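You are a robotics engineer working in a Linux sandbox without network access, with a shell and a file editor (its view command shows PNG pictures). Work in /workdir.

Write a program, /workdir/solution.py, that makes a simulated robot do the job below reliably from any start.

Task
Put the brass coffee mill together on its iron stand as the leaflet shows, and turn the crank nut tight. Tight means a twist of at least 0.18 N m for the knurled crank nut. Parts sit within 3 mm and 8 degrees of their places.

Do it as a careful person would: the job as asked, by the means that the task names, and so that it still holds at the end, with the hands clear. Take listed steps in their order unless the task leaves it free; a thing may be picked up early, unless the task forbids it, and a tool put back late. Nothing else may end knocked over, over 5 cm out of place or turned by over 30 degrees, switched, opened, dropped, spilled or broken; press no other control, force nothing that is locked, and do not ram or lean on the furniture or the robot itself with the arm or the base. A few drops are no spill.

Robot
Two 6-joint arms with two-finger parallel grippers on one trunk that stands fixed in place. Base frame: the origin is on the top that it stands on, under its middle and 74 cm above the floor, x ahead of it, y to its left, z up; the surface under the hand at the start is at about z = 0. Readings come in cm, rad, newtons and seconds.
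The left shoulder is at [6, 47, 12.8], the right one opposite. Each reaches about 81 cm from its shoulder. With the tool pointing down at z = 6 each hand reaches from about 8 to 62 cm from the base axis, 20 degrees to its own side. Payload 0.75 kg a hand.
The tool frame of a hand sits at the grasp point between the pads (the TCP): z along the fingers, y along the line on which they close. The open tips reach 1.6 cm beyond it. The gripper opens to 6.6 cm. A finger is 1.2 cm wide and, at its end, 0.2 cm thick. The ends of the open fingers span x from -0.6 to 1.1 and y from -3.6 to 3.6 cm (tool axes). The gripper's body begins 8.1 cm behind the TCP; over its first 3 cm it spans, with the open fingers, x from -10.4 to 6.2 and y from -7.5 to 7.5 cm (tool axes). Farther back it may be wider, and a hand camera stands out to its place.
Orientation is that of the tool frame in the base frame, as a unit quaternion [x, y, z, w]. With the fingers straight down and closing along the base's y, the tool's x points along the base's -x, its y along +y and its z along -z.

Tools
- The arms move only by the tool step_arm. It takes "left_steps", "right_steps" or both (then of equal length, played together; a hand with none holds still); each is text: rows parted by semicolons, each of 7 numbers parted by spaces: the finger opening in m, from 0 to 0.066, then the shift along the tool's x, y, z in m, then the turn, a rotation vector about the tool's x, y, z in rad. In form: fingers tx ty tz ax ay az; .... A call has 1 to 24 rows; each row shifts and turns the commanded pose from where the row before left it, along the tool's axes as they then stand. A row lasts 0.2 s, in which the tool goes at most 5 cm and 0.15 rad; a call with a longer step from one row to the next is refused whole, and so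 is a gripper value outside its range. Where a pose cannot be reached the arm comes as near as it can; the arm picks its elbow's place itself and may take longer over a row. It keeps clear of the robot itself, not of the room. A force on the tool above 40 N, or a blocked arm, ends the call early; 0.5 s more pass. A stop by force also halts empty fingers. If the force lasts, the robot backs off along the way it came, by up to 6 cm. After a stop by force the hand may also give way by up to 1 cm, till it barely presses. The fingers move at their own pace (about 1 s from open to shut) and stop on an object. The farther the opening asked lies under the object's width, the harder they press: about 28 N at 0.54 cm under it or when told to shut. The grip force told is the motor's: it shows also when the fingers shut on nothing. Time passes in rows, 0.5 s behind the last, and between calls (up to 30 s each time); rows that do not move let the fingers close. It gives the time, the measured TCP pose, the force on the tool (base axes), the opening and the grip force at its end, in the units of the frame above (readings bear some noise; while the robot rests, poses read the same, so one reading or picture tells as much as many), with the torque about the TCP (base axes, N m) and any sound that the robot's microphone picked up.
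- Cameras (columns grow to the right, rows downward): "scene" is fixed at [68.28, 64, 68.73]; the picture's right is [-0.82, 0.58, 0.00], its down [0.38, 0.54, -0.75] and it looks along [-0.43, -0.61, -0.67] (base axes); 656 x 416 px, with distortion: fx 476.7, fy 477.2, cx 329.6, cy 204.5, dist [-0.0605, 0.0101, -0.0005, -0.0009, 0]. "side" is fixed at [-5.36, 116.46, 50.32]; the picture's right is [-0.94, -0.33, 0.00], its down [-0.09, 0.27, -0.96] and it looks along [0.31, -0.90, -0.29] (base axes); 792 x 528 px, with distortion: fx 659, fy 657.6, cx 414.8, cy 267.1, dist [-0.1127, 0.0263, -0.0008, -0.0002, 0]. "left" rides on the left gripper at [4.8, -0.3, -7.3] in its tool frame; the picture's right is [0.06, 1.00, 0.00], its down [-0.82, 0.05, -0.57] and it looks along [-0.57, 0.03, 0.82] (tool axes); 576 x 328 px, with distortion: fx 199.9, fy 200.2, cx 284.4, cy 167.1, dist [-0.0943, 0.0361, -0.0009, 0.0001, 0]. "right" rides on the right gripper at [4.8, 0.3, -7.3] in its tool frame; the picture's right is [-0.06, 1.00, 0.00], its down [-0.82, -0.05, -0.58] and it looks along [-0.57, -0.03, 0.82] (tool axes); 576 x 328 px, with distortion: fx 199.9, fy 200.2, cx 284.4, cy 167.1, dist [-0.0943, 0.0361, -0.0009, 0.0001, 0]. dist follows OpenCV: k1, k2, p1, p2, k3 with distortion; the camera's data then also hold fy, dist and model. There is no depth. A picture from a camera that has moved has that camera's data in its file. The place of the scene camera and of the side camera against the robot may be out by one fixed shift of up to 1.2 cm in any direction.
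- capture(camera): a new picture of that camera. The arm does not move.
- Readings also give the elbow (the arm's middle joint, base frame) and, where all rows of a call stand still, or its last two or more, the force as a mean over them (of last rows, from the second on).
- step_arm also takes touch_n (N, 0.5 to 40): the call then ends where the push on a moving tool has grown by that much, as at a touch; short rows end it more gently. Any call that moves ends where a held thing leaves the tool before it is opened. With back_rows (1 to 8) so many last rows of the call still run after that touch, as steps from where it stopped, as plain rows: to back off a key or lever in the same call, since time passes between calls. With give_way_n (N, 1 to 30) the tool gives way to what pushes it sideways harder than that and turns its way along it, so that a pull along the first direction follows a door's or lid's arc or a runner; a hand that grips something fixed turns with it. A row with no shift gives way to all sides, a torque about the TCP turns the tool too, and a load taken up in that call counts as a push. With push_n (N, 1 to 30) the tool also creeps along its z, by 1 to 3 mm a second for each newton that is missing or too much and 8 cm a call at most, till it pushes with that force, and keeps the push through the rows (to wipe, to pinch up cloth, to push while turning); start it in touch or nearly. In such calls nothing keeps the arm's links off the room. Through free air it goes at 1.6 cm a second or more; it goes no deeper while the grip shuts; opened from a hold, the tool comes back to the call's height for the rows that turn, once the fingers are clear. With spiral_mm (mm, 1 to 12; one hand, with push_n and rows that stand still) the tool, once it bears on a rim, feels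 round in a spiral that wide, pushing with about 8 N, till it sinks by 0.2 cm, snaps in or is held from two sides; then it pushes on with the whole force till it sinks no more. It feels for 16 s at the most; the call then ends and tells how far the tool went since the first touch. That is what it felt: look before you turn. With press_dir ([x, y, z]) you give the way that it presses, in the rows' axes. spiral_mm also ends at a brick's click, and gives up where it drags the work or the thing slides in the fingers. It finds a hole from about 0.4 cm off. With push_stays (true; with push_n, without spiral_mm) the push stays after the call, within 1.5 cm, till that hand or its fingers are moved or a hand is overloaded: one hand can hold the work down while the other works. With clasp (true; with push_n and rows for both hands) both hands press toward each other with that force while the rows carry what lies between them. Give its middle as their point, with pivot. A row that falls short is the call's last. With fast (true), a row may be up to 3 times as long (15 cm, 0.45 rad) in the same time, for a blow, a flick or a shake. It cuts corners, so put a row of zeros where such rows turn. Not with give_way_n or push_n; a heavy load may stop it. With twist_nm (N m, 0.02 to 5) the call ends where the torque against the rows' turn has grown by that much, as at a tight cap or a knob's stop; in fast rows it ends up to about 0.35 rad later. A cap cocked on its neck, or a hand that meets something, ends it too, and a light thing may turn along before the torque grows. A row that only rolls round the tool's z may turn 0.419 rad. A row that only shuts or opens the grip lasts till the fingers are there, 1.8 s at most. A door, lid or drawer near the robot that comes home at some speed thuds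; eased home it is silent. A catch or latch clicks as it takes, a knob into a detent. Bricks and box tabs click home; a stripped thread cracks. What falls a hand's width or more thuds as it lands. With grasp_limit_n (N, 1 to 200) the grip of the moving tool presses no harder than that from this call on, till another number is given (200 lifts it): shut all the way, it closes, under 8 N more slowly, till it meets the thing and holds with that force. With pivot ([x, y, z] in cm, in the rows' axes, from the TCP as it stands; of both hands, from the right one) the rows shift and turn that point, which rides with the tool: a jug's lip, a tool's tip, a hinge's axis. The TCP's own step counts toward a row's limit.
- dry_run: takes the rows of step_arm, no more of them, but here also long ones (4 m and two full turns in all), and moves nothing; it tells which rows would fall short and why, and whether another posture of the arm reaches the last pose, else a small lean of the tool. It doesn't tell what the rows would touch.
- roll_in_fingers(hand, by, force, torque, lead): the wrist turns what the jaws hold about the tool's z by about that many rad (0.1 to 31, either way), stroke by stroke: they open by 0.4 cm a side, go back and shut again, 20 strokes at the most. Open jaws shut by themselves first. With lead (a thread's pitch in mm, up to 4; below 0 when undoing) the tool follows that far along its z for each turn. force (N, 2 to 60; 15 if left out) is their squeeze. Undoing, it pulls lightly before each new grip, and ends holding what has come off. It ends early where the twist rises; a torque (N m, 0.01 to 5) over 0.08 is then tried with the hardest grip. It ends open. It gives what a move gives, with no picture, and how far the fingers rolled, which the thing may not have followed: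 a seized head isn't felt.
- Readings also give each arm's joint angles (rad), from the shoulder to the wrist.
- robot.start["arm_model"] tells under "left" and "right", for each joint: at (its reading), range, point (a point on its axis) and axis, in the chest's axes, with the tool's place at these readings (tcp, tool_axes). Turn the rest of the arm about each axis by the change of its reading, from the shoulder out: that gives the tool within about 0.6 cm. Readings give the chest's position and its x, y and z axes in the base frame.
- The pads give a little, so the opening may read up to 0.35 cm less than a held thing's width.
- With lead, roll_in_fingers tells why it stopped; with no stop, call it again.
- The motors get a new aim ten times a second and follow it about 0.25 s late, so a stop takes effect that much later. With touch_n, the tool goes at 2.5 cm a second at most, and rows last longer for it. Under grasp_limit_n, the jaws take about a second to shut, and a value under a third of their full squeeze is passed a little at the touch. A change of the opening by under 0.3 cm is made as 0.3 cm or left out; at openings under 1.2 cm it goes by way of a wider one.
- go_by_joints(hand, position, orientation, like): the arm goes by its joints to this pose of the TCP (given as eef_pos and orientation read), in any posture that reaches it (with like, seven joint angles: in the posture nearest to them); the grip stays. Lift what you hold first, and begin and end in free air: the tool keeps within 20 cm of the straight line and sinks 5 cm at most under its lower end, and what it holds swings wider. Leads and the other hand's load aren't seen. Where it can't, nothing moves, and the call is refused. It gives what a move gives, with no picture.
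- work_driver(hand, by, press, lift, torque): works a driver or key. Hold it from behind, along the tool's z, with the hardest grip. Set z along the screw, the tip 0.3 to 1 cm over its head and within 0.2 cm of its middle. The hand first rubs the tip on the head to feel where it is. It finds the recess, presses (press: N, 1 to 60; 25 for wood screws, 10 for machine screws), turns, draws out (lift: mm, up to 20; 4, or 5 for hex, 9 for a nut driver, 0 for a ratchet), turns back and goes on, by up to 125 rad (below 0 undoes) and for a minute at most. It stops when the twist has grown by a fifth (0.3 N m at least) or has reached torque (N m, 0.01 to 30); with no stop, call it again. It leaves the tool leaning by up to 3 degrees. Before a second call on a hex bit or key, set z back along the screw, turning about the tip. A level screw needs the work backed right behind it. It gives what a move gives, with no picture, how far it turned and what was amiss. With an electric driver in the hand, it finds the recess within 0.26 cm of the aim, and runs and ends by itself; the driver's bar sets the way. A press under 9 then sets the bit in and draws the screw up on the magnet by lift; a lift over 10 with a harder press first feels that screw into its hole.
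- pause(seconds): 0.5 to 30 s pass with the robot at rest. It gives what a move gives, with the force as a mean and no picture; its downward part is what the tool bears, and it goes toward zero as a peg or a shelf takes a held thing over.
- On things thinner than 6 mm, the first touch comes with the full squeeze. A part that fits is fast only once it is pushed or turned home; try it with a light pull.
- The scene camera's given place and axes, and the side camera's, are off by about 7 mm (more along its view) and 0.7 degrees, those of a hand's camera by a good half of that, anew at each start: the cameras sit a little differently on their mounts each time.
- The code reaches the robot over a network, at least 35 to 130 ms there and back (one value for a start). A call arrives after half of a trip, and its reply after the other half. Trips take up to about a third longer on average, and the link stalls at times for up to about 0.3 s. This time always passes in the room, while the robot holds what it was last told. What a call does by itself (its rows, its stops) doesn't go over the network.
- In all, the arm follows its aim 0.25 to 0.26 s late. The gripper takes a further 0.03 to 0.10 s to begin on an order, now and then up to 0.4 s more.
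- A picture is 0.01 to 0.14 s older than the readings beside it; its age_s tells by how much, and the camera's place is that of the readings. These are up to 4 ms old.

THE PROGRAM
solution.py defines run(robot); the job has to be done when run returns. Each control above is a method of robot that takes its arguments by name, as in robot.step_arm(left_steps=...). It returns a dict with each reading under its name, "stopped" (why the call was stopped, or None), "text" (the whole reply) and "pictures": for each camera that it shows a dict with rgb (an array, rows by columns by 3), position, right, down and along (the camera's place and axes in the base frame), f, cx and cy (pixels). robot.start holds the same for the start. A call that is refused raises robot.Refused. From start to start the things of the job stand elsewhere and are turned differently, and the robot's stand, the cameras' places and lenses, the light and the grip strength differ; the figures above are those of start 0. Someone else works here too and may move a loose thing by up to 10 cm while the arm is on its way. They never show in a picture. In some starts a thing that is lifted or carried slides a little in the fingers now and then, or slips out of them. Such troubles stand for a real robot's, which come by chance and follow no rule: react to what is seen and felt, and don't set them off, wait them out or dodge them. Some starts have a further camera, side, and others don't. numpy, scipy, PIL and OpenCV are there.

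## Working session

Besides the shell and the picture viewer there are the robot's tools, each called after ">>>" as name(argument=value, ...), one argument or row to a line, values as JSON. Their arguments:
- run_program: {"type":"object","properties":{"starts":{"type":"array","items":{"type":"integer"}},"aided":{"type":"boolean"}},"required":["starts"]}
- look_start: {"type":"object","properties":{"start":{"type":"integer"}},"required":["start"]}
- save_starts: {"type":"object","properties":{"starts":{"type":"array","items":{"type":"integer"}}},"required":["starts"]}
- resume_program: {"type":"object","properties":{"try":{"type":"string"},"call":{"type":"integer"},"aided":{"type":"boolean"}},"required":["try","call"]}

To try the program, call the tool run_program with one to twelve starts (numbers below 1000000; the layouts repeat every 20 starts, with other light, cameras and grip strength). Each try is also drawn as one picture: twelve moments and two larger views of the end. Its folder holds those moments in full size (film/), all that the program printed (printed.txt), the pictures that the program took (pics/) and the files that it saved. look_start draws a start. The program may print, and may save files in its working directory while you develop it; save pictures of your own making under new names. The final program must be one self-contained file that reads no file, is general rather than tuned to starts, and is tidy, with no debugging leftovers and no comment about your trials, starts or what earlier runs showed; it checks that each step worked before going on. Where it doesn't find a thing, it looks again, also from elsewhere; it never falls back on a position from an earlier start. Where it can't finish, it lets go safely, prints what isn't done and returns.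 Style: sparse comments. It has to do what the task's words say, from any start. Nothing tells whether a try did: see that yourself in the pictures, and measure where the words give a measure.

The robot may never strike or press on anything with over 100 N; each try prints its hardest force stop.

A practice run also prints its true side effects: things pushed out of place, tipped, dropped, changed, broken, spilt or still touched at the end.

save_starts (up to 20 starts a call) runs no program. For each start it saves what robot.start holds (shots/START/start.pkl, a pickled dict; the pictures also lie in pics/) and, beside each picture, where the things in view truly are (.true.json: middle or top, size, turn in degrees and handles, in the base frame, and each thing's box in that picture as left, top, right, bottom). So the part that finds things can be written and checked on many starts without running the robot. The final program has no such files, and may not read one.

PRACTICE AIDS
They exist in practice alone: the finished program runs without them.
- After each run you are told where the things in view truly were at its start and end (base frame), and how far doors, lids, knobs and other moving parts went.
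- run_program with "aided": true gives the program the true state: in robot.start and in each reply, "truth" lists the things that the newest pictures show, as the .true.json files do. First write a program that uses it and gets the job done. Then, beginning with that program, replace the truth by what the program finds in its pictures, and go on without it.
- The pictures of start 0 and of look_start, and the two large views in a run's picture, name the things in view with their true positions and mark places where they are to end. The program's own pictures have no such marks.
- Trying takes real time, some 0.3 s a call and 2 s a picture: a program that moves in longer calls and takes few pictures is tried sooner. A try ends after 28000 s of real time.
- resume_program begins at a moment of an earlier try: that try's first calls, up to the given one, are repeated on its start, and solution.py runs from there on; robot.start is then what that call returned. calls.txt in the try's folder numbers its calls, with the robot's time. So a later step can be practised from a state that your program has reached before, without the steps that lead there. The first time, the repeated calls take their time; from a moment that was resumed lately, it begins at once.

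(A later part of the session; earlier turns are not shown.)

>>> run_program(
  starts=[1,2,4,5,7,8,9,10],
  aided=true,
)

```text
start 1: the program ran to its end; ended at 1058 s after 1010 calls; force stops 0; side effects: none; picture: runs/032_start1/film.png
truly, at the start (base frame, cm): iron mill stand middle [34.0, 2.0, 3.0], turned -90.0 degrees; brass grounds cup middle [25.5, 13.5, 3.6], turned 100.0 degrees; brass burr housing middle [29.0, 25.0, 2.5], turned -90.0 degrees; steel burr spindle middle [44.0, -11.0, 8.4], turned -90.0 degrees; steel ring burr middle [20.2, 6.1, 1.8], turned -132.0 degrees; engraved hopper barrel middle [40.3, 20.2, 4.7], turned 79.0 degrees; spoked spindle bearing middle [47.5, 30.9, 2.6], turned -106.0 degrees; domed mill cover middle [37.4, -20.1, 2.1], turned 120.0 degrees; brass mill crank middle [48.2, -21.2, 2.9], turned 63.0 degrees; knurled crank nut middle [44.6, 11.6, 2.1], turned 179.0 degrees; white prep board middle [37.0, 2.0, 1.3], turned -90.0 degrees; coffee mill leaflet middle [62.8, 2.0, 13.3], turned -90.0 degrees; oblong dish middle [36.0, -41.0, 1.0], turned -90.0 degrees; olive soap middle [44.0, -41.0, 1.4], turned -90.0 degrees
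truly, at the end (base frame, cm): iron mill stand middle [34.0, 2.0, 3.0], turned -90.0 degrees; brass grounds cup middle [34.1, 2.0, 5.0], turned 104.0 degrees; brass burr housing middle [34.2, 2.1, 7.9], turned -105.0 degrees; steel burr spindle middle [34.1, 2.1, 13.7], turned 39.0 degrees; steel ring burr middle [34.1, 2.1, 9.4], turned 163.0 degrees; engraved hopper barrel middle [34.1, 2.2, 12.7], turned 71.0 degrees; spoked spindle bearing middle [34.1, 2.1, 17.0], turned -147.0 degrees; domed mill cover middle [34.1, 2.1, 17.4], turned 117.0 degrees; brass mill crank middle [31.8, -0.7, 20.2], turned -129.0 degrees; knurled crank nut middle [34.1, 2.0, 20.5], turned 115.0 degrees; oblong dish middle [36.0, -41.0, 1.0], turned -90.0 degrees; olive soap middle [44.0, -41.0, 1.4], turned -90.0 degrees
.09  0.03] 2.48 | n-c -122 cr -136 t2 [34.1, 2.1, 20.5]
[911] stroke 96 total 2499 twist -0.05 friction 0.10 proof 0.00 2.48 
[916] nut [34.23  2.64 19.58] 0.75 [ 0.1  -0.13  0.09] 2.48 | n-c 142 cr -136 t1 [34.1, 2.0, 20.5]
[917]   STOPPED stopped in row 7 (left hand): the torque grew by the amount asked
[917] stroke 46 total 2545 twist 0.14 friction 0.10 proof 0.00 2.48 
[924] nut [34.26  2.6  19.59] 0.72 [-0.03 -0.01  0.05] 2.48 | n-c 97 cr -137 t0 [34.1, 2.1, 20.5]
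[931] nut [34.22  2.49 19.62] 0.74 [ 0.15 -0.16  0.19] 2.33 | n-c 98 cr -138 t1 [34.1, 1.9, 20.5]
[938] press 34:0.01 27:0.04 19:0.04 12:0.04 4:0.06 -3:0.07 -10:0.01 2.29 [ 0.01 -0.19  0.7 ]
[939] stroke 50 total 2595 twist 0.07 friction 0.10 proof 0.00 2.29 
[944] nut [34.24  2.52 19.55] 0.76 [-0.06 -0.06  0.17] 2.41 | n-c 49 cr -139 t1 [34.1, 2.0, 20.5]
[945] stroke 96 total 2691 twist 0.10 friction 0.10 proof 0.00 2.44 
[950] nut [34.21  2.57 19.57] 0.73 [ 0.05 -0.12  0.05] 2.37 | n-c -46 cr -140 t1 [34.2, 1.9, 20.5]
[951]   STOPPED stopped in row 9 (left hand): the torque grew by the amount asked
[951] stroke 67 total 2758 twist 0.14 friction 0.10 proof 0.00 2.33 
[953] post off [-0.65  0.79  0.14]
[957] nut [34.25  2.45 19.55] 0.75 [ 0.12 -0.1   0.04] 2.44 | n-c -112 cr -133 t1 [34.2, 1.9, 20.5]
[966] nut [34.25  2.49 19.56] 0.75 [-0.05  0.11 -0.06] 2.33 | n-c -111 cr -129 t0 [34.1, 2.1, 20.5]
[971] press 59:0.18 54:0.29 52:0.31 49:0.41 46:0.46/2.37 2.37 [ 0.06 -0.22  0.46]
[972] stroke 8 total 2804 twist 0.46 friction 0.10 proof 0.34 2.33 LIMIT
[983] nut [34.29  2.53 19.52] 0.77 [-0.16  0.18 -0.19] 2.33 | n-c -116 cr -124 t1 [34.0, 2.2, 20.5]
[987] press 59:0.13 53:0.32 50:0.38 48:0.45 2.33 [-0.2  -0.04  0.35]
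[988] stroke 7 total 2850 twist 0.45 friction 0.10 proof 0.68 2.33 LIMIT
[995] nut [34.24  2.59 19.53] 0.74 [-0.02  0.07  0.12] 2.33 | n-c -116 cr -124 t1 [34.0, 2.1, 20.5]
[999] press 58:0.03 51:0.41 49:0.43 46:0.50/2.37 2.37 [ 0.05 -0.17  0.63]
[1000] stroke 7 total 2895 twist 0.50 friction 0.10 proof 1.02 2.33 LIMIT
[1004] CHECKPOINT check t 1046 cpu 85
[1008] offsets {'stand': [0.0, 0.0, 0.0], 'cup': [0.2, 0.0, -0.6], 'housing': [1.2, -0.1, 0.6], 'barrel': [0.3, 0.9, 0.1], 'bearing': [-0.1, 0.0, 0.5], 'cover': [-0.1, 0.4, 1.6], 'nut': [-0.7, -0.1, 1.2]} | cup 1,0 hou 2,1 bar 1,2 bea 1,1 cov 1,1 nut 1,0
[1008] CHECKPOINT end t 1051 cpu 86
The mill is put together and its nut is tight.
END calls 1010 pics 200 cpu 86 sta[34.0, 2.0, 3.0] cov[34.1, 2.1, 17.4] nut[34.1, 2.0, 20.5]

start 2: the program ran to its end; ended at 537 s after 584 calls; force stops 0; side effects: mill nut is still touched; picture: runs/032_start2/film.png
truly, at the start (base frame, cm): iron mill stand middle [34.0, -8.0, 3.0], turned -90.0 degrees; brass grounds cup middle [34.1, 7.4, 3.6], turned -51.0 degrees; brass burr housing middle [29.0, 15.0, 2.5], turned -90.0 degrees; steel burr spindle middle [44.0, -21.0, 8.4], turned -90.0 degrees; steel ring burr middle [21.1, -1.4, 2.1], turned 142.0 degrees; engraved hopper barrel middle [46.7, 0.5, 4.7], turned -47.0 degrees; spoked spindle bearing middle [40.6, 23.2, 2.2], turned 6.0 degrees; domed mill cover middle [29.0, -31.0, 2.1], turned -90.0 degrees; brass mill crank middle [42.2, -28.4, 2.9], turned 65.0 degrees; knurled crank nut middle [47.3, -6.0, 2.1], turned -174.0 degrees; white prep board middle [37.0, -8.0, 1.3], turned -90.0 degrees; coffee mill leaflet middle [62.8, -8.0, 13.3], turned -90.0 degrees
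truly, at the end (base frame, cm): iron mill stand middle [34.0, -8.0, 3.0], turned -90.0 degrees; brass grounds cup middle [34.0, -8.0, 5.0], turned -63.0 degrees; brass burr housing middle [34.1, -8.0, 7.9], turned -101.0 degrees; steel burr spindle middle [34.2, -8.0, 13.7], turned -90.0 degrees; steel ring burr middle [34.1, -8.0, 9.4], turned 67.0 degrees; engraved hopper barrel middle [34.1, -8.0, 12.7], turned -53.0 degrees; spoked spindle bearing middle [34.2, -7.9, 17.0], turned -115.0 degrees; domed mill cover middle [34.2, -7.9, 17.4], turned -68.0 degrees; brass mill crank middle [37.9, -8.0, 19.9], turned 0.0 degrees; knurled crank nut middle [47.5, -6.2, 5.7], turned -177.0 degrees; white prep board middle [37.0, -8.0, 1.3], turned -90.0 degrees; coffee mill leaflet middle [62.8, -8.0, 13.3], turned -90.0 degrees
, -4.0]
[507] gauge cover bearing [ 0.    0.02 -0.1 ] t4.7 true [ 0.1  -0.07 -0.05] t0/0 [[65, 61, 75], [68, 55, 60]] 
[507] CHECKPOINT crank t 458 cpu 63
[513] square 0 [42 40 36 31 28 25 24 22 21 21 22 22 22 24 27 32 37 40] | true [34.1, -8.0, 13.6] t0 y-89
[513] grip crank right lean 15 cost 0.2 [ 0.32  0.18  2.08  0.28  0.72 -0.8 ]
[515] sight crank [-0.23 -0.17  0.22] tilt 2 score 0.77 like 0.37
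[517] sight crank [0.07 0.01 0.06] tilt 2 score 0.77 like 0.37
[520] grasp miss [-0.05 -0.02 -0.04]
[523] held crank 2.04 [-0.04 -0.06  0.05] tilt 2 score 0.68 | true [42.2, -28.5, 6.5] t0 y66
[527] gauge crank spindle [-1.82 -3.54  2.75] t1.3 true [-1.74 -3.43  2.73] t2/0 [[69, 27, 69], [68, 26, 60]] 
[530] gauge crank spindle [ 0.05 -0.1   2.01] t0.3 true [ 0.22 -0.16  2.08] t1/0 [[69, 35, 70], [70, 28, 70]] 
[535] gauge crank spindle [ 0.05 -0.03  0.57] t0.3 true [0.12 0.02 0.52] t0/0 [[70, 34, 70], [67, 25, 72]] 
[542] lowered to 18.83 of 18.80
[544] gauge crank spindle [ 0.   -0.    0.39] t2.0 true [ 0.07 -0.01  0.45] t1/0 [[69, 25, 74], [68, 20, 70]] 
[556] lowered to 17.59 of 17.60
[558] gauge crank spindle [-0.04 -0.07 -0.85] t3.3 true [ 0.05 -0.03 -0.79] t3/1 [[64, 32, 70], [70, 16, 69]] 
[562] gauge crank spindle [-0.05 -0.03 -0.09] t6.9 true [ 0.01 -0.07 -0.15] t6/1 [[69, 40, 69], [68, 27, 64]] 
[562] CHECKPOINT nut t 506 cpu 66
[562] grip nut right lean 20 cost 2.2 [ 0.65  0.87  0.89  0.38  1.31 -1.23]
[565] sight nut [-0.18  0.03 -0.35] tilt 6 score 0.77 like 0.37
[568] sight nut [ 0.    0.12 -0.08] tilt 5 score 0.69 like 0.29
[572] grasp miss [ 0.02  0.02 -0.08]
[575] held nut 2.43 [-0.08  0.03  0.08] tilt 4 score 0.69 | true [47.3, -6.2, 5.2] t4 y-177
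Setback: there is no free way for the right hand
[576] setback
[576] CHECKPOINT nut t 527 cpu 67
Setback: there is no free way for the right hand
[577] setback
[577] CHECKPOINT nut t 528 cpu 67
Setback: there is no free way for the right hand
[578] setback
[578] CHECKPOINT nut t 529 cpu 68
Setback: there is no free way for the right hand
[579] setback
[579] CHECKPOINT nut t 531 cpu 68
Setback: there is no free way for the right hand
[580] setback
[580] CHECKPOINT nut t 532 cpu 69
Setback: there is no free way for the right hand
[581] setback
Giving up: there is no free way for the right hand
The right hand could not go back: there is no free way for the right hand
Not done: put on the nut, tighten the nut
END calls 584 pics 146 cpu 70 sta[34.0, -8.0, 3.0] cov[34.2, -7.9, 17.4] nut[47.5, -6.2, 5.7]

start 4: the program ran to its end; ended at 1234 s after 1206 calls; force stops 0; side effects: none; picture: runs/032_start4/film.png
truly, at the start (base frame, cm): iron mill stand middle [21.1, 1.2, 3.0], turned -136.0 degrees; brass grounds cup middle [22.7, 16.2, 3.6], turned 74.0 degrees; brass burr housing middle [19.0, 25.0, 2.5], turned -90.0 degrees; steel burr spindle middle [34.0, -11.0, 8.4], turned -90.0 degrees; steel ring burr middle [19.0, -11.0, 2.4], turned -90.0 degrees; engraved hopper barrel middle [36.0, 11.2, 4.7], turned -15.0 degrees; spoked spindle bearing middle [33.7, 34.3, 1.7], turned -91.0 degrees; domed mill cover middle [41.4, -25.2, 2.1], turned 116.0 degrees; brass mill crank middle [37.0, -2.3, 2.9], turned 29.0 degrees; knurled crank nut middle [28.6, -13.0, 2.1], turned 61.0 degrees; white prep board middle [27.0, 2.0, 1.3], turned -90.0 degrees; coffee mill leaflet middle [52.8, 2.0, 13.3], turned -90.0 degrees
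truly, at the end (base frame, cm): iron mill stand middle [21.1, 1.2, 3.0], turned -136.0 degrees; brass grounds cup middle [21.1, 1.2, 5.0], turned 65.0 degrees; brass burr housing middle [21.2, 1.1, 7.9], turned -84.0 degrees; steel burr spindle middle [21.2, 1.1, 13.6], turned 29.0 degrees; steel ring burr middle [21.2, 1.1, 9.4], turned -72.0 degrees; engraved hopper barrel middle [21.2, 1.1, 12.7], turned -34.0 degrees; spoked spindle bearing middle [21.2, 1.1, 17.0], turned -161.0 degrees; domed mill cover middle [21.2, 1.1, 17.4], turned 128.0 degrees; brass mill crank middle [18.4, -1.2, 20.2], turned -140.0 degrees; knurled crank nut middle [21.1, 1.1, 20.5], turned -34.0 degrees; oblong dish middle [26.0, -41.0, 1.0], turned -90.0 degrees; olive soap middle [34.0, -41.0, 1.4], turned -90.0 degrees; checked napkin middle [52.3, -40.9, 2.9], its own corners [[54.7, -41.9, 0.1], [50.4, -53.5, 0.1], [56.9, -43.1, 0.8], [51.5, -27.6, 0.1]], 17% lying open; white prep board middle [27.0, 2.0, 1.3], turned -90.0 degrees
 10 (left hand): the torque grew by the amount asked
[1103] stroke 72 total 2518 twist 0.14 friction 0.08 proof 0.00 2.32 
[1108] nut [21.31  0.99 19.55] 0.66 [-0.04  0.02  0.07] 2.32 | n-c -44 cr -136 t0 [21.2, 1.2, 20.5]
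[1115] press 86:0.01 79:0.01 71:0.04 64:0.03 56:-0.03 49:0.08 43:0.03 2.32 [-0.05  0.04  0.61]
[1116] stroke 49 total 2567 twist 0.08 friction 0.08 proof 0.00 2.32 
[1120] nut [21.29  0.96 19.63] 0.67 [-0.04  0.05  0.06] 2.47 | n-c -94 cr -136 t0 [21.2, 1.2, 20.5]
[1121] stroke 143 total 2710 twist 0.21 friction 0.08 proof 0.00 2.43 
[1125] nut [21.3   0.99 19.56] 0.64 [-0.11  0.16 -0.03] 2.47 | n-c 125 cr -137 t0 [21.1, 1.3, 20.5]
[1132] nut [21.25  0.98 19.54] 0.64 [ 0.01 -0.12  0.08] 2.32 | n-c 125 cr -137 t1 [21.2, 1.1, 20.5]
[1138] press 76:0.15 71:0.16 65:0.18 61:0.25 59:0.35 56:0.45 2.32 [ 0.15 -0.22  0.63]
[1139] stroke 15 total 2756 twist 0.45 friction 0.08 proof 0.34 2.32 LIMIT
[1144] nut [21.26  0.9  19.56] 0.64 [0.01 0.03 0.1 ] 2.47 | n-c 107 cr -132 t0 [21.2, 1.1, 20.5]
[1150] nut [21.36  0.91 19.47] 0.62 [ 0.01  0.07 -0.07] 2.47 | n-c 107 cr -132 t0 [21.2, 1.1, 20.5]
[1156] nut [21.29  0.93 19.55] 0.68 [-0.07 -0.01 -0.03] 2.32 | n-c 107 cr -132 t0 [21.2, 1.1, 20.5]
[1159] press 105:0.07 99:0.42 96:0.51 2.36 [ 0.11 -0.26  0.51]
[1160] stroke 3 total 2802 twist 0.51 friction 0.08 proof 0.68 2.32 LIMIT
[1164] nut [21.3   0.87 19.57] 0.63 [-0.02  0.03 -0.08] 2.32 | n-c 106 cr -139 t0 [21.3, 1.1, 20.5]
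[1168] press 99:0.27 96:0.42 93:0.44 91:0.48 2.36 [ 0.23 -0.29  0.43]
[1169] stroke 3 total 2848 twist 0.48 friction 0.08 proof 1.02 2.32 LIMIT
[1173] CHECKPOINT check t 1195 cpu 137
[1178] offsets {'stand': [0.0, 0.0, 0.0], 'cup': [0.6, -0.0, 0.1], 'housing': [1.7, -0.7, 2.2], 'barrel': [1.6, -0.9, 0.5], 'bearing': [1.3, -1.0, 0.8], 'cover': [1.1, -1.3, 1.3], 'nut': [1.0, -1.3, 1.6]} | cup 1,0 hou 2,-1 bar 2,-1 bea 2,-1 cov 1,-2 nut 1,-1
[1181] sight nut [-0.16 -0.03 -0.22] tilt 1 score 0.63 like 0.23
[1189] nut [21.15  0.85 19.45] 0.67 [ 0.04 -0.05  0.05] 2.47 | n-c 105 cr -138 t0 [21.2, 1.1, 20.5]
[1204] offsets {'stand': [0.0, 0.0, 0.0], 'cup': [0.4, -0.2, 0.4], 'housing': [1.2, -1.2, 2.4], 'barrel': [1.2, -0.8, 0.7], 'bearing': [0.6, -1.3, 0.7], 'cover': [0.4, -1.1, 1.0], 'nut': [0.4, -0.7, 1.8]} | cup 0,0 hou 1,-1 bar 1,-1 bea 1,-1 cov 1,-1 nut 0,-1
[1204] CHECKPOINT end t 1228 cpu 139
The mill is put together and its nut is tight.
END calls 1206 pics 283 cpu 139 sta[21.1, 1.2, 3.0] cov[21.2, 1.1, 17.4] nut[21.1, 1.1, 20.5]

start 5: the program ran to its end; ended at 1012 s after 973 calls; force stops 0; side effects: none; picture: runs/032_start5/film.png
truly, at the start (base frame, cm): iron mill stand middle [29.0, -3.0, 3.0], turned -90.0 degrees; brass grounds cup middle [25.1, 13.2, 3.6], turned -177.0 degrees; brass burr housing middle [14.7, 15.9, 1.5], turned -84.0 degrees; steel burr spindle middle [39.0, -16.0, 8.4], turned -90.0 degrees; steel ring burr middle [17.7, 1.8, 2.4], turned 51.0 degrees; engraved hopper barrel middle [41.9, -4.6, 4.7], turned 13.0 degrees; spoked spindle bearing middle [42.3, 24.8, 2.6], turned -69.0 degrees; domed mill cover middle [42.9, -32.3, 2.1], turned 57.0 degrees; brass mill crank middle [35.9, -23.4, 2.9],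 turned 38.0 degrees; knurled crank nut middle [43.5, 4.5, 2.1], turned -2.0 degrees; white prep board middle [32.0, -3.0, 1.3], turned -90.0 degrees; coffee mill leaflet middle [57.8, -3.0, 13.3], turned -90.0 degrees; olive soap middle [39.0, -46.0, 1.4], turned -90.0 degrees; oblong dish middle [31.0, -46.0, 1.0], turned -90.0 degrees
truly, at the end (base frame, cm): iron mill stand middle [29.0, -3.0, 3.0], turned -90.0 degrees; brass grounds cup middle [29.0, -3.1, 5.0], turned -180.0 degrees; brass burr housing middle [29.1, -3.1, 7.9], turned -112.0 degrees; steel burr spindle middle [29.0, -3.1, 13.6], turned 65.0 degrees; steel ring burr middle [29.1, -3.1, 9.4], turned 55.0 degrees; engraved hopper barrel middle [29.0, -3.1, 12.7], turned 26.0 degrees; spoked spindle bearing middle [29.0, -3.1, 17.0], turned -106.0 degrees; domed mill cover middle [29.0, -3.2, 17.5], turned 104.0 degrees; brass mill crank middle [25.5, -2.2, 20.2], turned 166.0 degrees; knurled crank nut middle [29.0, -3.1, 20.5], turned -87.0 degrees; oblong dish middle [31.0, -46.0, 1.0], turned -90.0 degrees; olive soap middle [39.0, -46.0, 1.4], turned -90.0 degrees; white prep board middle [32.0, -3.0, 1.3], turned -90.0 degrees
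t hand): the torque grew by the amount asked
[856] stroke 43 total 941 twist 0.14 friction 0.10 proof 0.00 2.32 
[865] nut [29.21 -3.16 19.62] 0.70 [-0.05 -0.14  0.42] 2.33 | n-c -44 cr 169 t1 [28.9, -3.0, 20.7]
[872] press -58:-0.03 -65:0.03 -73:0.03 -80:0.02 -87:0.02 -95:-0.01 -101:0.09 2.34 [-0.06 -0.04  0.99]
[873] stroke 48 total 989 twist 0.09 friction 0.10 proof 0.00 2.33 
[881] nut [29.24 -3.08 19.55] 0.66 [0.15 0.18 0.14] 2.31 | n-c -95 cr 172 t1 [28.9, -2.9, 20.5]
[882] stroke 112 total 1101 twist 0.16 friction 0.10 proof 0.00 2.32 
[893] nut [29.26 -3.13 19.63] 0.64 [ 0.02 -0.02  0.26] 2.32 | n-c 153 cr 171 t1 [29.0, -2.9, 20.5]
[901] press -82:0.15 -87:0.17 -92:0.15 -97:0.15 -103:0.14 -108:0.15 -113:0.11 -119:0.17 2.32 [ 0.02 -0.11  0.85]
[902] stroke 39 total 1147 twist 0.17 friction 0.10 proof 0.00 2.32 
[909] nut [29.29 -3.26 19.55] 0.70 [ 0.05 -0.11  0.22] 2.31 | n-c 112 cr 173 t1 [29.0, -3.1, 20.5]
[914] press -76:0.17 -81:0.33 -83:0.33 -86:0.39 -89:0.46 2.35 [ 0.07 -0.43  0.86]
[915] stroke 8 total 1193 twist 0.46 friction 0.10 proof 0.34 2.33 LIMIT
[925] nut [29.27 -3.45 19.6 ] 0.69 [-0.04  0.04  0.07] 2.33 | n-c 107 cr 179 t0 [29.0, -3.1, 20.5]
[930] press -76:0.01 -83:0.25 -86:0.32 -89:0.42 -91:0.45 2.34 [-0.12 -0.02  0.61]
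[931] stroke 11 total 1239 twist 0.45 friction 0.10 proof 0.68 2.33 LIMIT
[938] nut [29.27 -3.43 19.58] 0.71 [-0.07 -0.09 -0.04] 2.33 | n-c 107 cr 171 t1 [28.9, -3.2, 20.5]
[943] press -83:0.25 -86:0.35 -88:0.45 -92:0.33 -94:0.49/2.40 2.4 [-0.18 -0.43  0.52]
[944] stroke 6 total 1284 twist 0.49 friction 0.10 proof 1.02 2.33 LIMIT
[948] CHECKPOINT check t 978 cpu 84
[952] offsets {'stand': [0.0, 0.0, 0.0], 'cup': [0.5, -0.3, 1.2], 'housing': [0.7, -0.9, 2.1], 'barrel': [-0.1, -1.0, 0.6], 'bearing': [-0.0, -1.6, 0.9], 'cover': [0.2, -1.9, 1.5], 'nut': [-0.3, -0.8, 1.6]} | cup 0,-1 hou 1,-1 bar 0,-1 bea 0,-2 cov 0,-2 nut -1,-2
[955] sight nut [-0.05  0.08 -0.05] tilt 0 score 0.59 like 0.19
[962] nut [29.26 -3.33 19.56] 0.71 [-0.02 -0.05  0.21] 2.48 | n-c 106 cr 168 t1 [29.0, -3.2, 20.5]
[971] offsets {'stand': [0.0, 0.0, 0.0], 'cup': [0.4, -0.4, 1.5], 'housing': [0.6, -0.9, 2.3], 'barrel': [-0.1, -0.7, 0.6], 'bearing': [-0.1, -1.2, 1.0], 'cover': [0.2, -1.6, 1.4], 'nut': [-0.1, -0.4, 1.6]} | cup 0,-1 hou 1,-1 bar 0,-1 bea 0,-1 cov 0,-2 nut 0,-1
[971] CHECKPOINT end t 1005 cpu 85
The mill is put together and its nut is tight.
END calls 973 pics 211 cpu 86 sta[29.0, -3.0, 3.0] cov[29.0, -3.2, 17.5] nut[29.0, -3.1, 20.5]

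start 7: the program ran to its end; ended at 560 s after 581 calls; force stops 0; side effects: none; picture: runs/032_start7/film.png
truly, at the start (base frame, cm): iron mill stand middle [34.0, -8.0, 3.0], turned -90.0 degrees; brass grounds cup middle [34.5, 21.9, 3.6], turned -81.0 degrees; brass burr housing middle [29.0, 15.0, 2.5], turned -90.0 degrees; steel burr spindle middle [44.0, -21.0, 8.4], turned -90.0 degrees; steel ring burr middle [24.2, -13.3, 2.4], turned -9.0 degrees; engraved hopper barrel middle [42.4, 12.1, 4.7], turned 176.0 degrees; spoked spindle bearing middle [44.1, 20.3, 2.6], turned -73.0 degrees; domed mill cover middle [32.8, -24.2, 2.1], turned -83.0 degrees; brass mill crank middle [43.7, -11.4, 2.9], turned 89.0 degrees; knurled crank nut middle [38.5, 1.2, 2.1], turned -104.0 degrees; white prep board middle [37.0, -8.0, 1.3], turned -90.0 degrees; coffee mill leaflet middle [63.3, -8.4, 13.3], turned -90.0 degrees
truly, at the end (base frame, cm): iron mill stand middle [34.0, -8.0, 3.0], turned -90.0 degrees; brass grounds cup middle [34.1, -8.0, 5.0], turned -100.0 degrees; brass burr housing middle [34.1, -8.0, 7.9], turned -100.0 degrees; steel burr spindle middle [34.2, -7.9, 13.7], turned -85.0 degrees; steel ring burr middle [34.2, -7.9, 9.4], turned -51.0 degrees; engraved hopper barrel middle [34.2, -7.9, 12.7], turned 164.0 degrees; spoked spindle bearing middle [34.2, -7.9, 17.0], turned -147.0 degrees; domed mill cover middle [34.3, -7.9, 17.5], turned -79.0 degrees; brass mill crank middle [38.0, -7.6, 19.9], turned 5.0 degrees; knurled crank nut middle [44.4, -3.5, 2.1], turned -92.0 degrees; oblong dish middle [36.0, -51.0, 1.0], turned -90.0 degrees; olive soap middle [44.0, -51.0, 1.4], turned -90.0 degrees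; white prep board middle [37.0, -8.0, 1.3], turned -90.0 degrees
 tilt 2 score 0.81 like 0.41
[503] grasp miss [0.11 0.09 0.17]
[506] held crank 2.05 [ 0.05 -0.08  0.02] tilt 2 score 0.80 | true [43.7, -11.3, 6.7] t1 y90
[511] gauge crank spindle [-2.1  -3.71  2.67] t3.9 true [-2.01 -3.85  2.65] t3/0 [[74, 42, 76], [69, 28, 65]] 
[514] gauge crank spindle [-0.09 -0.02  1.95] t0.4 true [ 0.09 -0.1   1.92] t0/0 [[74, 51, 77], [67, 25, 69]] 
[517] gauge crank spindle [ 0.13 -0.05  0.77] t0.3 true [ 0.21 -0.12  0.7 ] t1/0 [[75, 41, 76], [69, 28, 69]] 
[523] lowered to 18.78 of 18.80
[525] gauge crank spindle [0.13 0.08 0.25] t2.1 true [0.17 0.05 0.22] t2/1 [[76, 25, 80], [69, 20, 70]] 
[533] lowered to 17.50 of 17.60
[535] gauge crank spindle [ 0.    0.   -0.96] t3.6 true [ 0.15  0.01 -0.9 ] t3/1 [[75, 40, 77], [71, 21, 63]] 
[539] gauge crank spindle [-0.07  0.03 -0.06] t7.0 true [ 0.11 -0.12 -0.15] t6/1 [[78, 53, 77], [69, 25, 69]] 
[539] CHECKPOINT nut t 493 cpu 70
[539] grip nut left lean 30 cost 3.1 [-0.87  0.52  1.58 -0.43  0.55  0.57]
[542] sight nut [ 0.02 -0.09 -0.06] tilt 0 score 0.78 like 0.38
[544] sight nut [-0.01  0.02  0.06] tilt 1 score 0.78 like 0.38
[548] grasp miss [ 0.13 -0.03 -0.02]
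[551] held nut 2.31 [ 0.04 -0.59 -0.11] tilt 2 score 0.62 | true [37.7, 1.3, 5.2] t1 y-96
[552]   STOPPED stopped in row 10 (left hand): the held thing left the tool
[552]   TEXT ['heard: thud']
Setback: the nut is not where it was
[552] setback
[554] CHECKPOINT nut t 511 cpu 70
[556] map nut 0.43 e5.9
[559] map nut 0.65 e0.5
[559] grip nut right lean 30 cost 3.3 [ 0.68  0.88  0.93  0.52  1.31 -1.53]
Setback: there is no free way for the right hand
[561] setback
[563] CHECKPOINT nut t 527 cpu 73
[563] grip nut right lean 30 cost 3.3 [ 0.68  0.88  0.93  0.52  1.31 -1.53]
Setback: there is no free way for the right hand
[565] setback
[567] CHECKPOINT nut t 532 cpu 74
[567] grip nut right lean 30 cost 3.3 [ 0.68  0.88  0.93  0.52  1.31 -1.53]
Setback: there is no free way for the right hand
[569] setback
[571] CHECKPOINT nut t 536 cpu 75
[571] grip nut right lean 30 cost 3.3 [ 0.68  0.88  0.93  0.52  1.31 -1.53]
Setback: there is no free way for the right hand
[573] setback
[575] CHECKPOINT nut t 546 cpu 76
[575] grip nut right lean 30 cost 3.3 [ 0.68  0.88  0.93  0.52  1.31 -1.53]
Setback: there is no free way for the right hand
[577] setback
Giving up: there is no free way for the right hand
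Not done: put on the nut, tighten the nut
END calls 581 pics 142 cpu 77 sta[34.0, -8.0, 3.0] cov[34.3, -7.9, 17.5] nut[44.4, -3.5, 2.1]

start 8: the program ran to its end; ended at 926 s after 911 calls; force stops 0; side effects: none; picture: runs/032_start8/film.png
truly, at the start (base frame, cm): iron mill stand middle [34.0, -8.0, 3.0], turned -90.0 degrees; brass grounds cup middle [33.5, 6.1, 3.6], turned -76.0 degrees; brass burr housing middle [26.2, 10.5, 2.5], turned 93.0 degrees; steel burr spindle middle [44.0, -21.0, 8.4], turned -90.0 degrees; steel ring burr middle [23.1, -12.6, 2.4], turned -61.0 degrees; engraved hopper barrel middle [45.1, 9.2, 4.7], turned 85.0 degrees; spoked spindle bearing middle [39.0, 22.9, 2.3], turned 139.0 degrees; domed mill cover middle [29.0, -31.0, 2.1], turned -90.0 degrees; brass mill crank middle [46.5, -30.4, 2.9], turned 20.0 degrees; knurled crank nut middle [45.4, -11.1, 2.1], turned -17.0 degrees; white prep board middle [37.0, -8.0, 1.3], turned -90.0 degrees; coffee mill leaflet middle [62.8, -8.0, 13.3], turned -90.0 degrees; oblong dish middle [36.0, -51.0, 1.0], turned -90.0 degrees; olive soap middle [44.0, -51.0, 1.4], turned -90.0 degrees; checked napkin middle [62.3, -50.9, 2.9], its own corners [[64.6, -51.9, 0.1], [60.4, -63.5, 0.1], [66.9, -53.1, 0.8], [61.5, -37.6, 0.1]], 17% lying open
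truly, at the end (base frame, cm): iron mill stand middle [34.0, -8.0, 3.0], turned -90.0 degrees; brass grounds cup middle [34.0, -8.1, 5.0], turned -83.0 degrees; brass burr housing middle [34.1, -8.2, 7.9], turned 66.0 degrees; steel burr spindle middle [34.0, -8.2, 13.6], turned 59.0 degrees; steel ring burr middle [34.1, -8.1, 9.4], turned -67.0 degrees; engraved hopper barrel middle [34.1, -8.2, 12.7], turned 74.0 degrees; spoked spindle bearing middle [34.0, -8.2, 17.0], turned 2.0 degrees; domed mill cover middle [34.1, -8.2, 17.5], turned -83.0 degrees; brass mill crank middle [30.6, -6.9, 20.2], turned 159.0 degrees; knurled crank nut middle [34.0, -8.2, 20.5], turned -75.0 degrees; oblong dish middle [36.0, -51.0, 1.0], turned -90.0 degrees; olive soap middle [44.0, -51.0, 1.4], turned -90.0 degrees; white prep board middle [37.0, -8.0, 1.3], turned -90.0 degrees
101:0.27 -104:0.26 -107:0.29 -110:0.27 -112:0.32 2.34 [ 0.05 -0.13  0.4 ]
[799] stroke 42 total 2610 twist 0.32 friction 0.09 proof 0.00 2.33 
[801] post off [ 1.13  0.18 -0.16]
[808] nut [34.74 -8.18 19.63] 0.77 [ 0.04  0.01 -0.03] 2.4 | n-c 175 cr 164 t0 [33.9, -7.8, 20.5]
[815] nut [34.72 -8.11 19.6 ] 0.74 [0.24 0.   0.2 ] 2.33 | n-c 176 cr 171 t1 [33.8, -7.9, 20.5]
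[822]   STOPPED stopped in row 1 (right hand): the held thing left the tool
[822] press -51:0.01 -58:0.26 -61:0.26 -64:0.23 -67:0.24 -71:0.19 -75:-0.06/0.00 0.0 [ 0.74 -0.36  0.85]
[823] stroke 30 total 2656 twist 0.26 friction 0.09 proof 0.22 0.0 LIMIT
[828] nut [34.78 -8.21 19.6 ] 0.70 [-0.08 -0.01 -0.2 ] 2.47 | n-c 174 cr 180 t0 [34.0, -7.9, 20.5]
[834] nut [34.8  -8.28 19.65] 0.74 [0.02 0.   0.13] 2.33 | n-c 174 cr -180 t0 [34.0, -7.9, 20.5]
[842] press -88:0.06 -95:-0.04 -103:0.18 -108:0.20 -111:0.23 -115:0.20 -118:0.21 -121:0.21 2.33 [ 0.08 -0.27  0.69]
[843] stroke 34 total 2702 twist 0.23 friction 0.09 proof 0.12 2.33 
[849] nut [34.82 -8.32 19.61] 0.72 [-0.04  0.05 -0.11] 2.33 | n-c 156 cr 166 t0 [34.0, -7.9, 20.5]
[858] press -77:0.24 -80:0.26 -83:0.20 -87:0.24 -90:0.26 -93:0.27 -96:0.19 -100:0.38 -103:0.49 2.38 [-0.01 -0.34  0.34]
[859] stroke 20 total 2748 twist 0.49 friction 0.09 proof 0.46 2.33 LIMIT
[866] nut [34.84 -8.29 19.61] 0.77 [-0.07 -0.14 -0.04] 2.5 | n-c 137 cr 166 t1 [33.9, -8.1, 20.5]
[874] nut [34.75 -8.29 19.6 ] 0.73 [-0.    0.07  0.05] 2.45 | n-c 137 cr 166 t0 [33.9, -7.9, 20.5]
[881] nut [34.77 -8.22 19.61] 0.72 [-0.1  -0.12  0.17] 2.34 | n-c 138 cr 169 t0 [34.0, -8.0, 20.5]
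[886] press -47:-0.02 -54:0.40 -57:0.34 -60:0.44 -63:0.39/2.40 2.4 [-0.   -0.37  0.67]
[887] stroke 13 total 2794 twist 0.44 friction 0.09 proof 0.80 2.35 LIMIT
[894] nut [34.83 -8.44 19.58] 0.74 [-0.14 -0.09  0.16] 2.34 | n-c 134 cr 167 t0 [34.0, -8.2, 20.5]
[900] press -54:0.04 -61:0.26 -64:0.29 -67:0.38 -70:0.38 -73:0.26/2.42 2.42 [-0.12 -0.25  0.71]
[901] stroke 19 total 2839 twist 0.38 friction 0.09 proof 1.14 2.36 LIMIT
[905] CHECKPOINT check t 914 cpu 79
[909] offsets {'stand': [0.0, 0.0, 0.0], 'cup': [0.1, -0.1, 0.6], 'housing': [0.7, -1.3, 3.3], 'barrel': [0.2, -1.2, 0.6], 'bearing': [-0.0, -1.2, 0.7], 'cover': [0.3, -1.2, 1.3], 'nut': [-0.7, -0.8, 1.4]} | cup 0,-1 hou 1,-2 bar 1,-2 bea 0,-2 cov 1,-2 nut 0,-2
[909] CHECKPOINT end t 919 cpu 79
The mill is put together and its nut is tight.
END calls 911 pics 192 cpu 80 sta[34.0, -8.0, 3.0] cov[34.1, -8.2, 17.5] nut[34.0, -8.2, 20.5]

start 9: the program ran to its end; ended at 1168 s after 1152 calls; force stops 0; side effects: none; picture: runs/032_start9/film.png
truly, at the start (base frame, cm): iron mill stand middle [34.0, -3.0, 3.0], turned -90.0 degrees; brass grounds cup middle [26.5, 11.8, 3.6], turned -73.0 degrees; brass burr housing middle [29.0, 20.0, 2.5], turned -90.0 degrees; steel burr spindle middle [44.0, -16.0, 8.4], turned -90.0 degrees; steel ring burr middle [23.1, -2.4, 2.4], turned 36.0 degrees; engraved hopper barrel middle [41.2, 12.4, 4.7], turned -172.0 degrees; spoked spindle bearing middle [41.5, 29.9, 1.4], turned -55.0 degrees; domed mill cover middle [31.4, -22.2, 2.1], turned -128.0 degrees; brass mill crank middle [45.4, -23.3, 2.9], turned 2.0 degrees; knurled crank nut middle [42.9, 2.7, 2.1], turned 156.0 degrees; white prep board middle [37.0, -3.0, 1.3], turned -90.0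 degrees; coffee mill leaflet middle [63.2, -3.9, 13.3], turned -90.0 degrees
truly, at the end (base frame, cm): iron mill stand middle [34.0, -3.0, 3.0], turned -90.0 degrees; brass grounds cup middle [34.0, -3.1, 5.0], turned -90.0 degrees; brass burr housing middle [34.1, -3.1, 7.9], turned -124.0 degrees; steel burr spindle middle [34.1, -3.1, 13.6], turned -18.0 degrees; steel ring burr middle [34.0, -3.1, 9.4], turned 19.0 degrees; engraved hopper barrel middle [34.0, -3.1, 12.7], turned 142.0 degrees; spoked spindle bearing middle [34.1, -3.2, 17.0], turned -127.0 degrees; domed mill cover middle [34.1, -3.1, 17.4], turned -137.0 degrees; brass mill crank middle [30.5, -2.8, 20.2], turned 174.0 degrees; knurled crank nut middle [34.0, -3.1, 20.5], turned 4.0 degrees; oblong dish middle [36.0, -46.0, 1.0], turned -90.0 degrees; olive soap middle [44.0, -46.0, 1.4], turned -90.0 degrees; white prep board middle [37.0, -3.0, 1.3], turned -90.0 degrees
n-c -142 cr 178 t1 [33.8, -3.0, 20.5]
[1061] nut [34.2  -2.86 19.61] 0.70 [ 0.18  0.02 -0.18] 2.38 | n-c -141 cr 178 t0 [34.0, -3.1, 20.5]
[1071] nut [34.24 -2.99 19.66] 0.65 [-0.06  0.01  0.07] 2.5 | n-c -142 cr -179 t0 [33.9, -3.1, 20.5]
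[1074] press -30:0.10/2.50 -36:0.03/2.46 -44:-0.01 2.3 [ 0.05 -0.    0.57]
[1075] stroke 21 total 2868 twist 0.10 friction 0.10 proof 0.00 2.3 
[1082] nut [34.13 -2.97 19.63] 0.67 [-0.15  0.06  0.04] 2.5 | n-c -142 cr 177 t2 [33.7, -3.1, 20.5]
[1083]   STOPPED stopped in row 5 (right hand): the torque grew by the amount asked
[1083] stroke 34 total 2914 twist 0.14 friction 0.10 proof 0.00 2.5 
[1090] nut [34.08 -2.89 19.62] 0.66 [ 0.02  0.07 -0.08] 2.5 | n-c -166 cr 175 t1 [33.7, -3.0, 20.5]
[1098] nut [34.1  -2.95 19.64] 0.69 [-0.11 -0.04  0.27] 2.46 | n-c -166 cr 175 t1 [33.7, -3.0, 20.5]
[1104] nut [34.07 -2.93 19.62] 0.68 [ 0.04 -0.12 -0.15] 2.3 | n-c -166 cr 175 t1 [33.8, -3.2, 20.5]
[1108] press -32:0.25 -35:0.36 -38:0.37 -41:0.47 2.34 [ 0.22 -0.49  0.38]
[1109] stroke 4 total 2960 twist 0.47 friction 0.10 proof 0.34 2.34 LIMIT
[1114] nut [34.17 -3.07 19.7 ] 0.62 [ 0.07 -0.02  0.27] 2.34 | n-c -170 cr 180 t1 [33.9, -3.2, 20.5]
[1118] press -33:-0.03 -39:0.40 -42:0.42 -45:0.46/2.38 2.38 [ 0.21 -0.32  0.79]
[1119] stroke 8 total 3005 twist 0.46 friction 0.10 proof 0.68 2.34 LIMIT
[1124] nut [34.33 -3.06 19.64] 0.65 [-0.   -0.08  0.13] 2.34 | n-c -171 cr 174 t0 [34.0, -3.2, 20.5]
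[1127] press -39:0.30 -42:0.41 -45:0.47/2.38 2.38 [ 0.1  -0.42  0.65]
[1128] stroke 0 total 3051 twist 0.47 friction 0.10 proof 1.02 2.34 LIMIT
[1132] CHECKPOINT check t 1139 cpu 85
[1136] offsets {'stand': [0.0, 0.0, 0.0], 'cup': [0.0, -0.5, 0.8], 'housing': [0.7, -1.5, 2.9], 'barrel': [-0.5, -1.3, 0.7], 'bearing': [-0.5, -1.4, 0.8], 'cover': [-0.4, -1.0, 1.2], 'nut': [-1.1, -1.4, 1.6]} | cup 0,-1 hou 1,-1 bar 0,-1 bea 0,-2 cov 0,-1 nut 0,-2
[1139] sight nut [ 0.04 -0.06 -0.29] tilt 0 score 0.69 like 0.29
[1144] nut [34.3  -3.1  19.68] 0.68 [-0.04 -0.06  0.  ] 2.46 | n-c -171 cr 175 t1 [34.0, -3.2, 20.5]
[1150] offsets {'stand': [0.0, 0.0, 0.0], 'cup': [-0.2, -0.3, 0.1], 'housing': [0.4, -1.1, 2.4], 'barrel': [-0.7, -1.2, 0.8], 'bearing': [-0.4, -1.1, 1.0], 'cover': [-0.3, -0.8, 1.3], 'nut': [-0.8, -1.1, 1.5]} | cup 0,-1 hou 1,-1 bar 0,-1 bea 1,-2 cov 1,-1 nut 0,-1
[1150] CHECKPOINT end t 1160 cpu 87
The mill is put together and its nut is tight.
END calls 1152 pics 231 cpu 87 sta[34.0, -3.0, 3.0] cov[34.1, -3.1, 17.4] nut[34.0, -3.1, 20.5]

start 10: the program ran to its end; ended at 948 s after 669 calls; force stops 0; side effects: none; picture: runs/032_start10/film.png
truly, at the start (base frame, cm): iron mill stand middle [24.0, -8.0, 3.0], turned -90.0 degrees; brass grounds cup middle [20.8, 5.3, 3.6], turned -76.0 degrees; brass burr housing middle [19.0, 15.0, 2.5], turned -90.0 degrees; steel burr spindle middle [34.0, -21.0, 8.4], turned -90.0 degrees; steel ring burr middle [11.1, -9.6, 2.1], turned 102.0 degrees; engraved hopper barrel middle [30.7, 4.6, 4.7], turned 134.0 degrees; spoked spindle bearing middle [39.7, 18.6, 2.6], turned -36.0 degrees; domed mill cover middle [19.0, -31.0, 2.1], turned -90.0 degrees; brass mill crank middle [27.1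, -21.1, 2.9], turned -42.0 degrees; knurled crank nut middle [24.8, -29.3, 2.1], turned 93.0 degrees; white prep board middle [27.0, -8.0, 1.3], turned -90.0 degrees; coffee mill leaflet middle [53.1, -9.4, 13.3], turned -89.0 degrees; olive soap middle [34.0, -51.0, 1.4], turned -90.0 degrees; oblong dish middle [26.0, -51.0, 1.0], turned -90.0 degrees
truly, at the end (base frame, cm): iron mill stand middle [24.0, -8.0, 3.0], turned -90.0 degrees; brass grounds cup middle [24.1, -8.0, 5.0], turned -79.0 degrees; brass burr housing middle [24.1, -8.1, 7.9], turned -99.0 degrees; steel burr spindle middle [24.2, -8.1, 13.7], turned -68.0 degrees; steel ring burr middle [24.2, -8.1, 9.4], turned -166.0 degrees; engraved hopper barrel middle [24.2, -8.1, 12.7], turned 131.0 degrees; spoked spindle bearing middle [24.3, -8.1, 17.0], turned -92.0 degrees; domed mill cover middle [24.3, -8.1, 17.5], turned -71.0 degrees; brass mill crank middle [23.2, -22.2, 2.2], turned -23.0 degrees; knurled crank nut middle [24.8, -29.3, 2.1], turned 93.0 degrees; oblong dish middle [26.0, -51.0, 1.0], turned -90.0 degrees; olive soap middle [34.0, -51.0, 1.4], turned -90.0 degrees; white prep board middle [27.0, -8.0, 1.3], turned -90.0 degrees; checked napkin middle [52.3, -50.9, 2.9], its own corners [[54.6, -51.9, 0.1], [50.4, -63.5, 0.1], [56.9, -53.1, 0.8], [51.5, -37.6, 0.1]], 17% lying open
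true [27.0, -21.2, 6.6] t0 y-43
[520]   STOPPED stopped in row 4 (right hand): the held thing left the tool
Setback: the crank is not where it was
[520] setback
[522] CHECKPOINT crank t 585 cpu 116
[524] map crank MISSING
[526] map crank MISSING
[528] map crank MISSING
[530] map crank MISSING
[533] map crank MISSING
[535] map crank MISSING
[537] map crank MISSING
[539] map crank MISSING
[541] map crank MISSING
[543] map crank MISSING
[545] map crank MISSING
[547] map crank MISSING
[549] map crank MISSING
[551] map crank MISSING
Setback: the crank is nowhere to be seen
[551] setback
[551] CHECKPOINT crank t 659 cpu 140
[553] map crank MISSING
[555] map crank MISSING
[557] map crank MISSING
[559] map crank MISSING
[561] map crank MISSING
[563] map crank MISSING
[565] map crank MISSING
[567] map crank MISSING
[569] map crank MISSING
[571] map crank MISSING
[573] map crank MISSING
[575] map crank MISSING
[578] map crank MISSING
[580] map crank MISSING
Setback: the crank is nowhere to be seen
[580] setback
[580] CHECKPOINT crank t 729 cpu 163
[582] map crank MISSING
[584] map crank MISSING
[586] map crank MISSING
[588] map crank MISSING
[590] map crank MISSING
[592] map crank MISSING
[594] map crank MISSING
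[596] map crank MISSING
[598] map crank MISSING
[600] map crank MISSING
[603] map crank MISSING
[605] map crank MISSING
[607] map crank MISSING
[609] map crank MISSING
Setback: the crank is nowhere to be seen
[609] setback
[609] CHECKPOINT crank t 801 cpu 187
[611] map crank MISSING
[613] map crank MISSING
[615] map crank MISSING
[617] map crank MISSING
[619] map crank MISSING
[621] map crank MISSING
[623] map crank MISSING
[625] map crank MISSING
[627] map crank MISSING
[629] map crank MISSING
[632] map crank MISSING
[634] map crank MISSING
[636] map crank MISSING
[638] map crank MISSING
Setback: the crank is nowhere to be seen
[638] setback
[638] CHECKPOINT crank t 871 cpu 210
[640] map crank MISSING
[642] map crank MISSING
[644] map crank MISSING
[646] map crank MISSING
[648] map crank MISSING
[650] map crank MISSING
[652] map crank MISSING
[654] map crank MISSING
[656] map crank MISSING
[658] map crank MISSING
[661] map crank MISSING
[663] map crank MISSING
[665] map crank MISSING
[667] map crank MISSING
Setback: the crank is nowhere to be seen
[667] setback
Giving up: the crank is nowhere to be seen
Not done: put on the crank, put on the nut, tighten the nut
END calls 669 pics 211 cpu 234 sta[24.0, -8.0, 3.0] cov[24.3, -8.1, 17.5] nut[24.8, -29.3, 2.1]
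```

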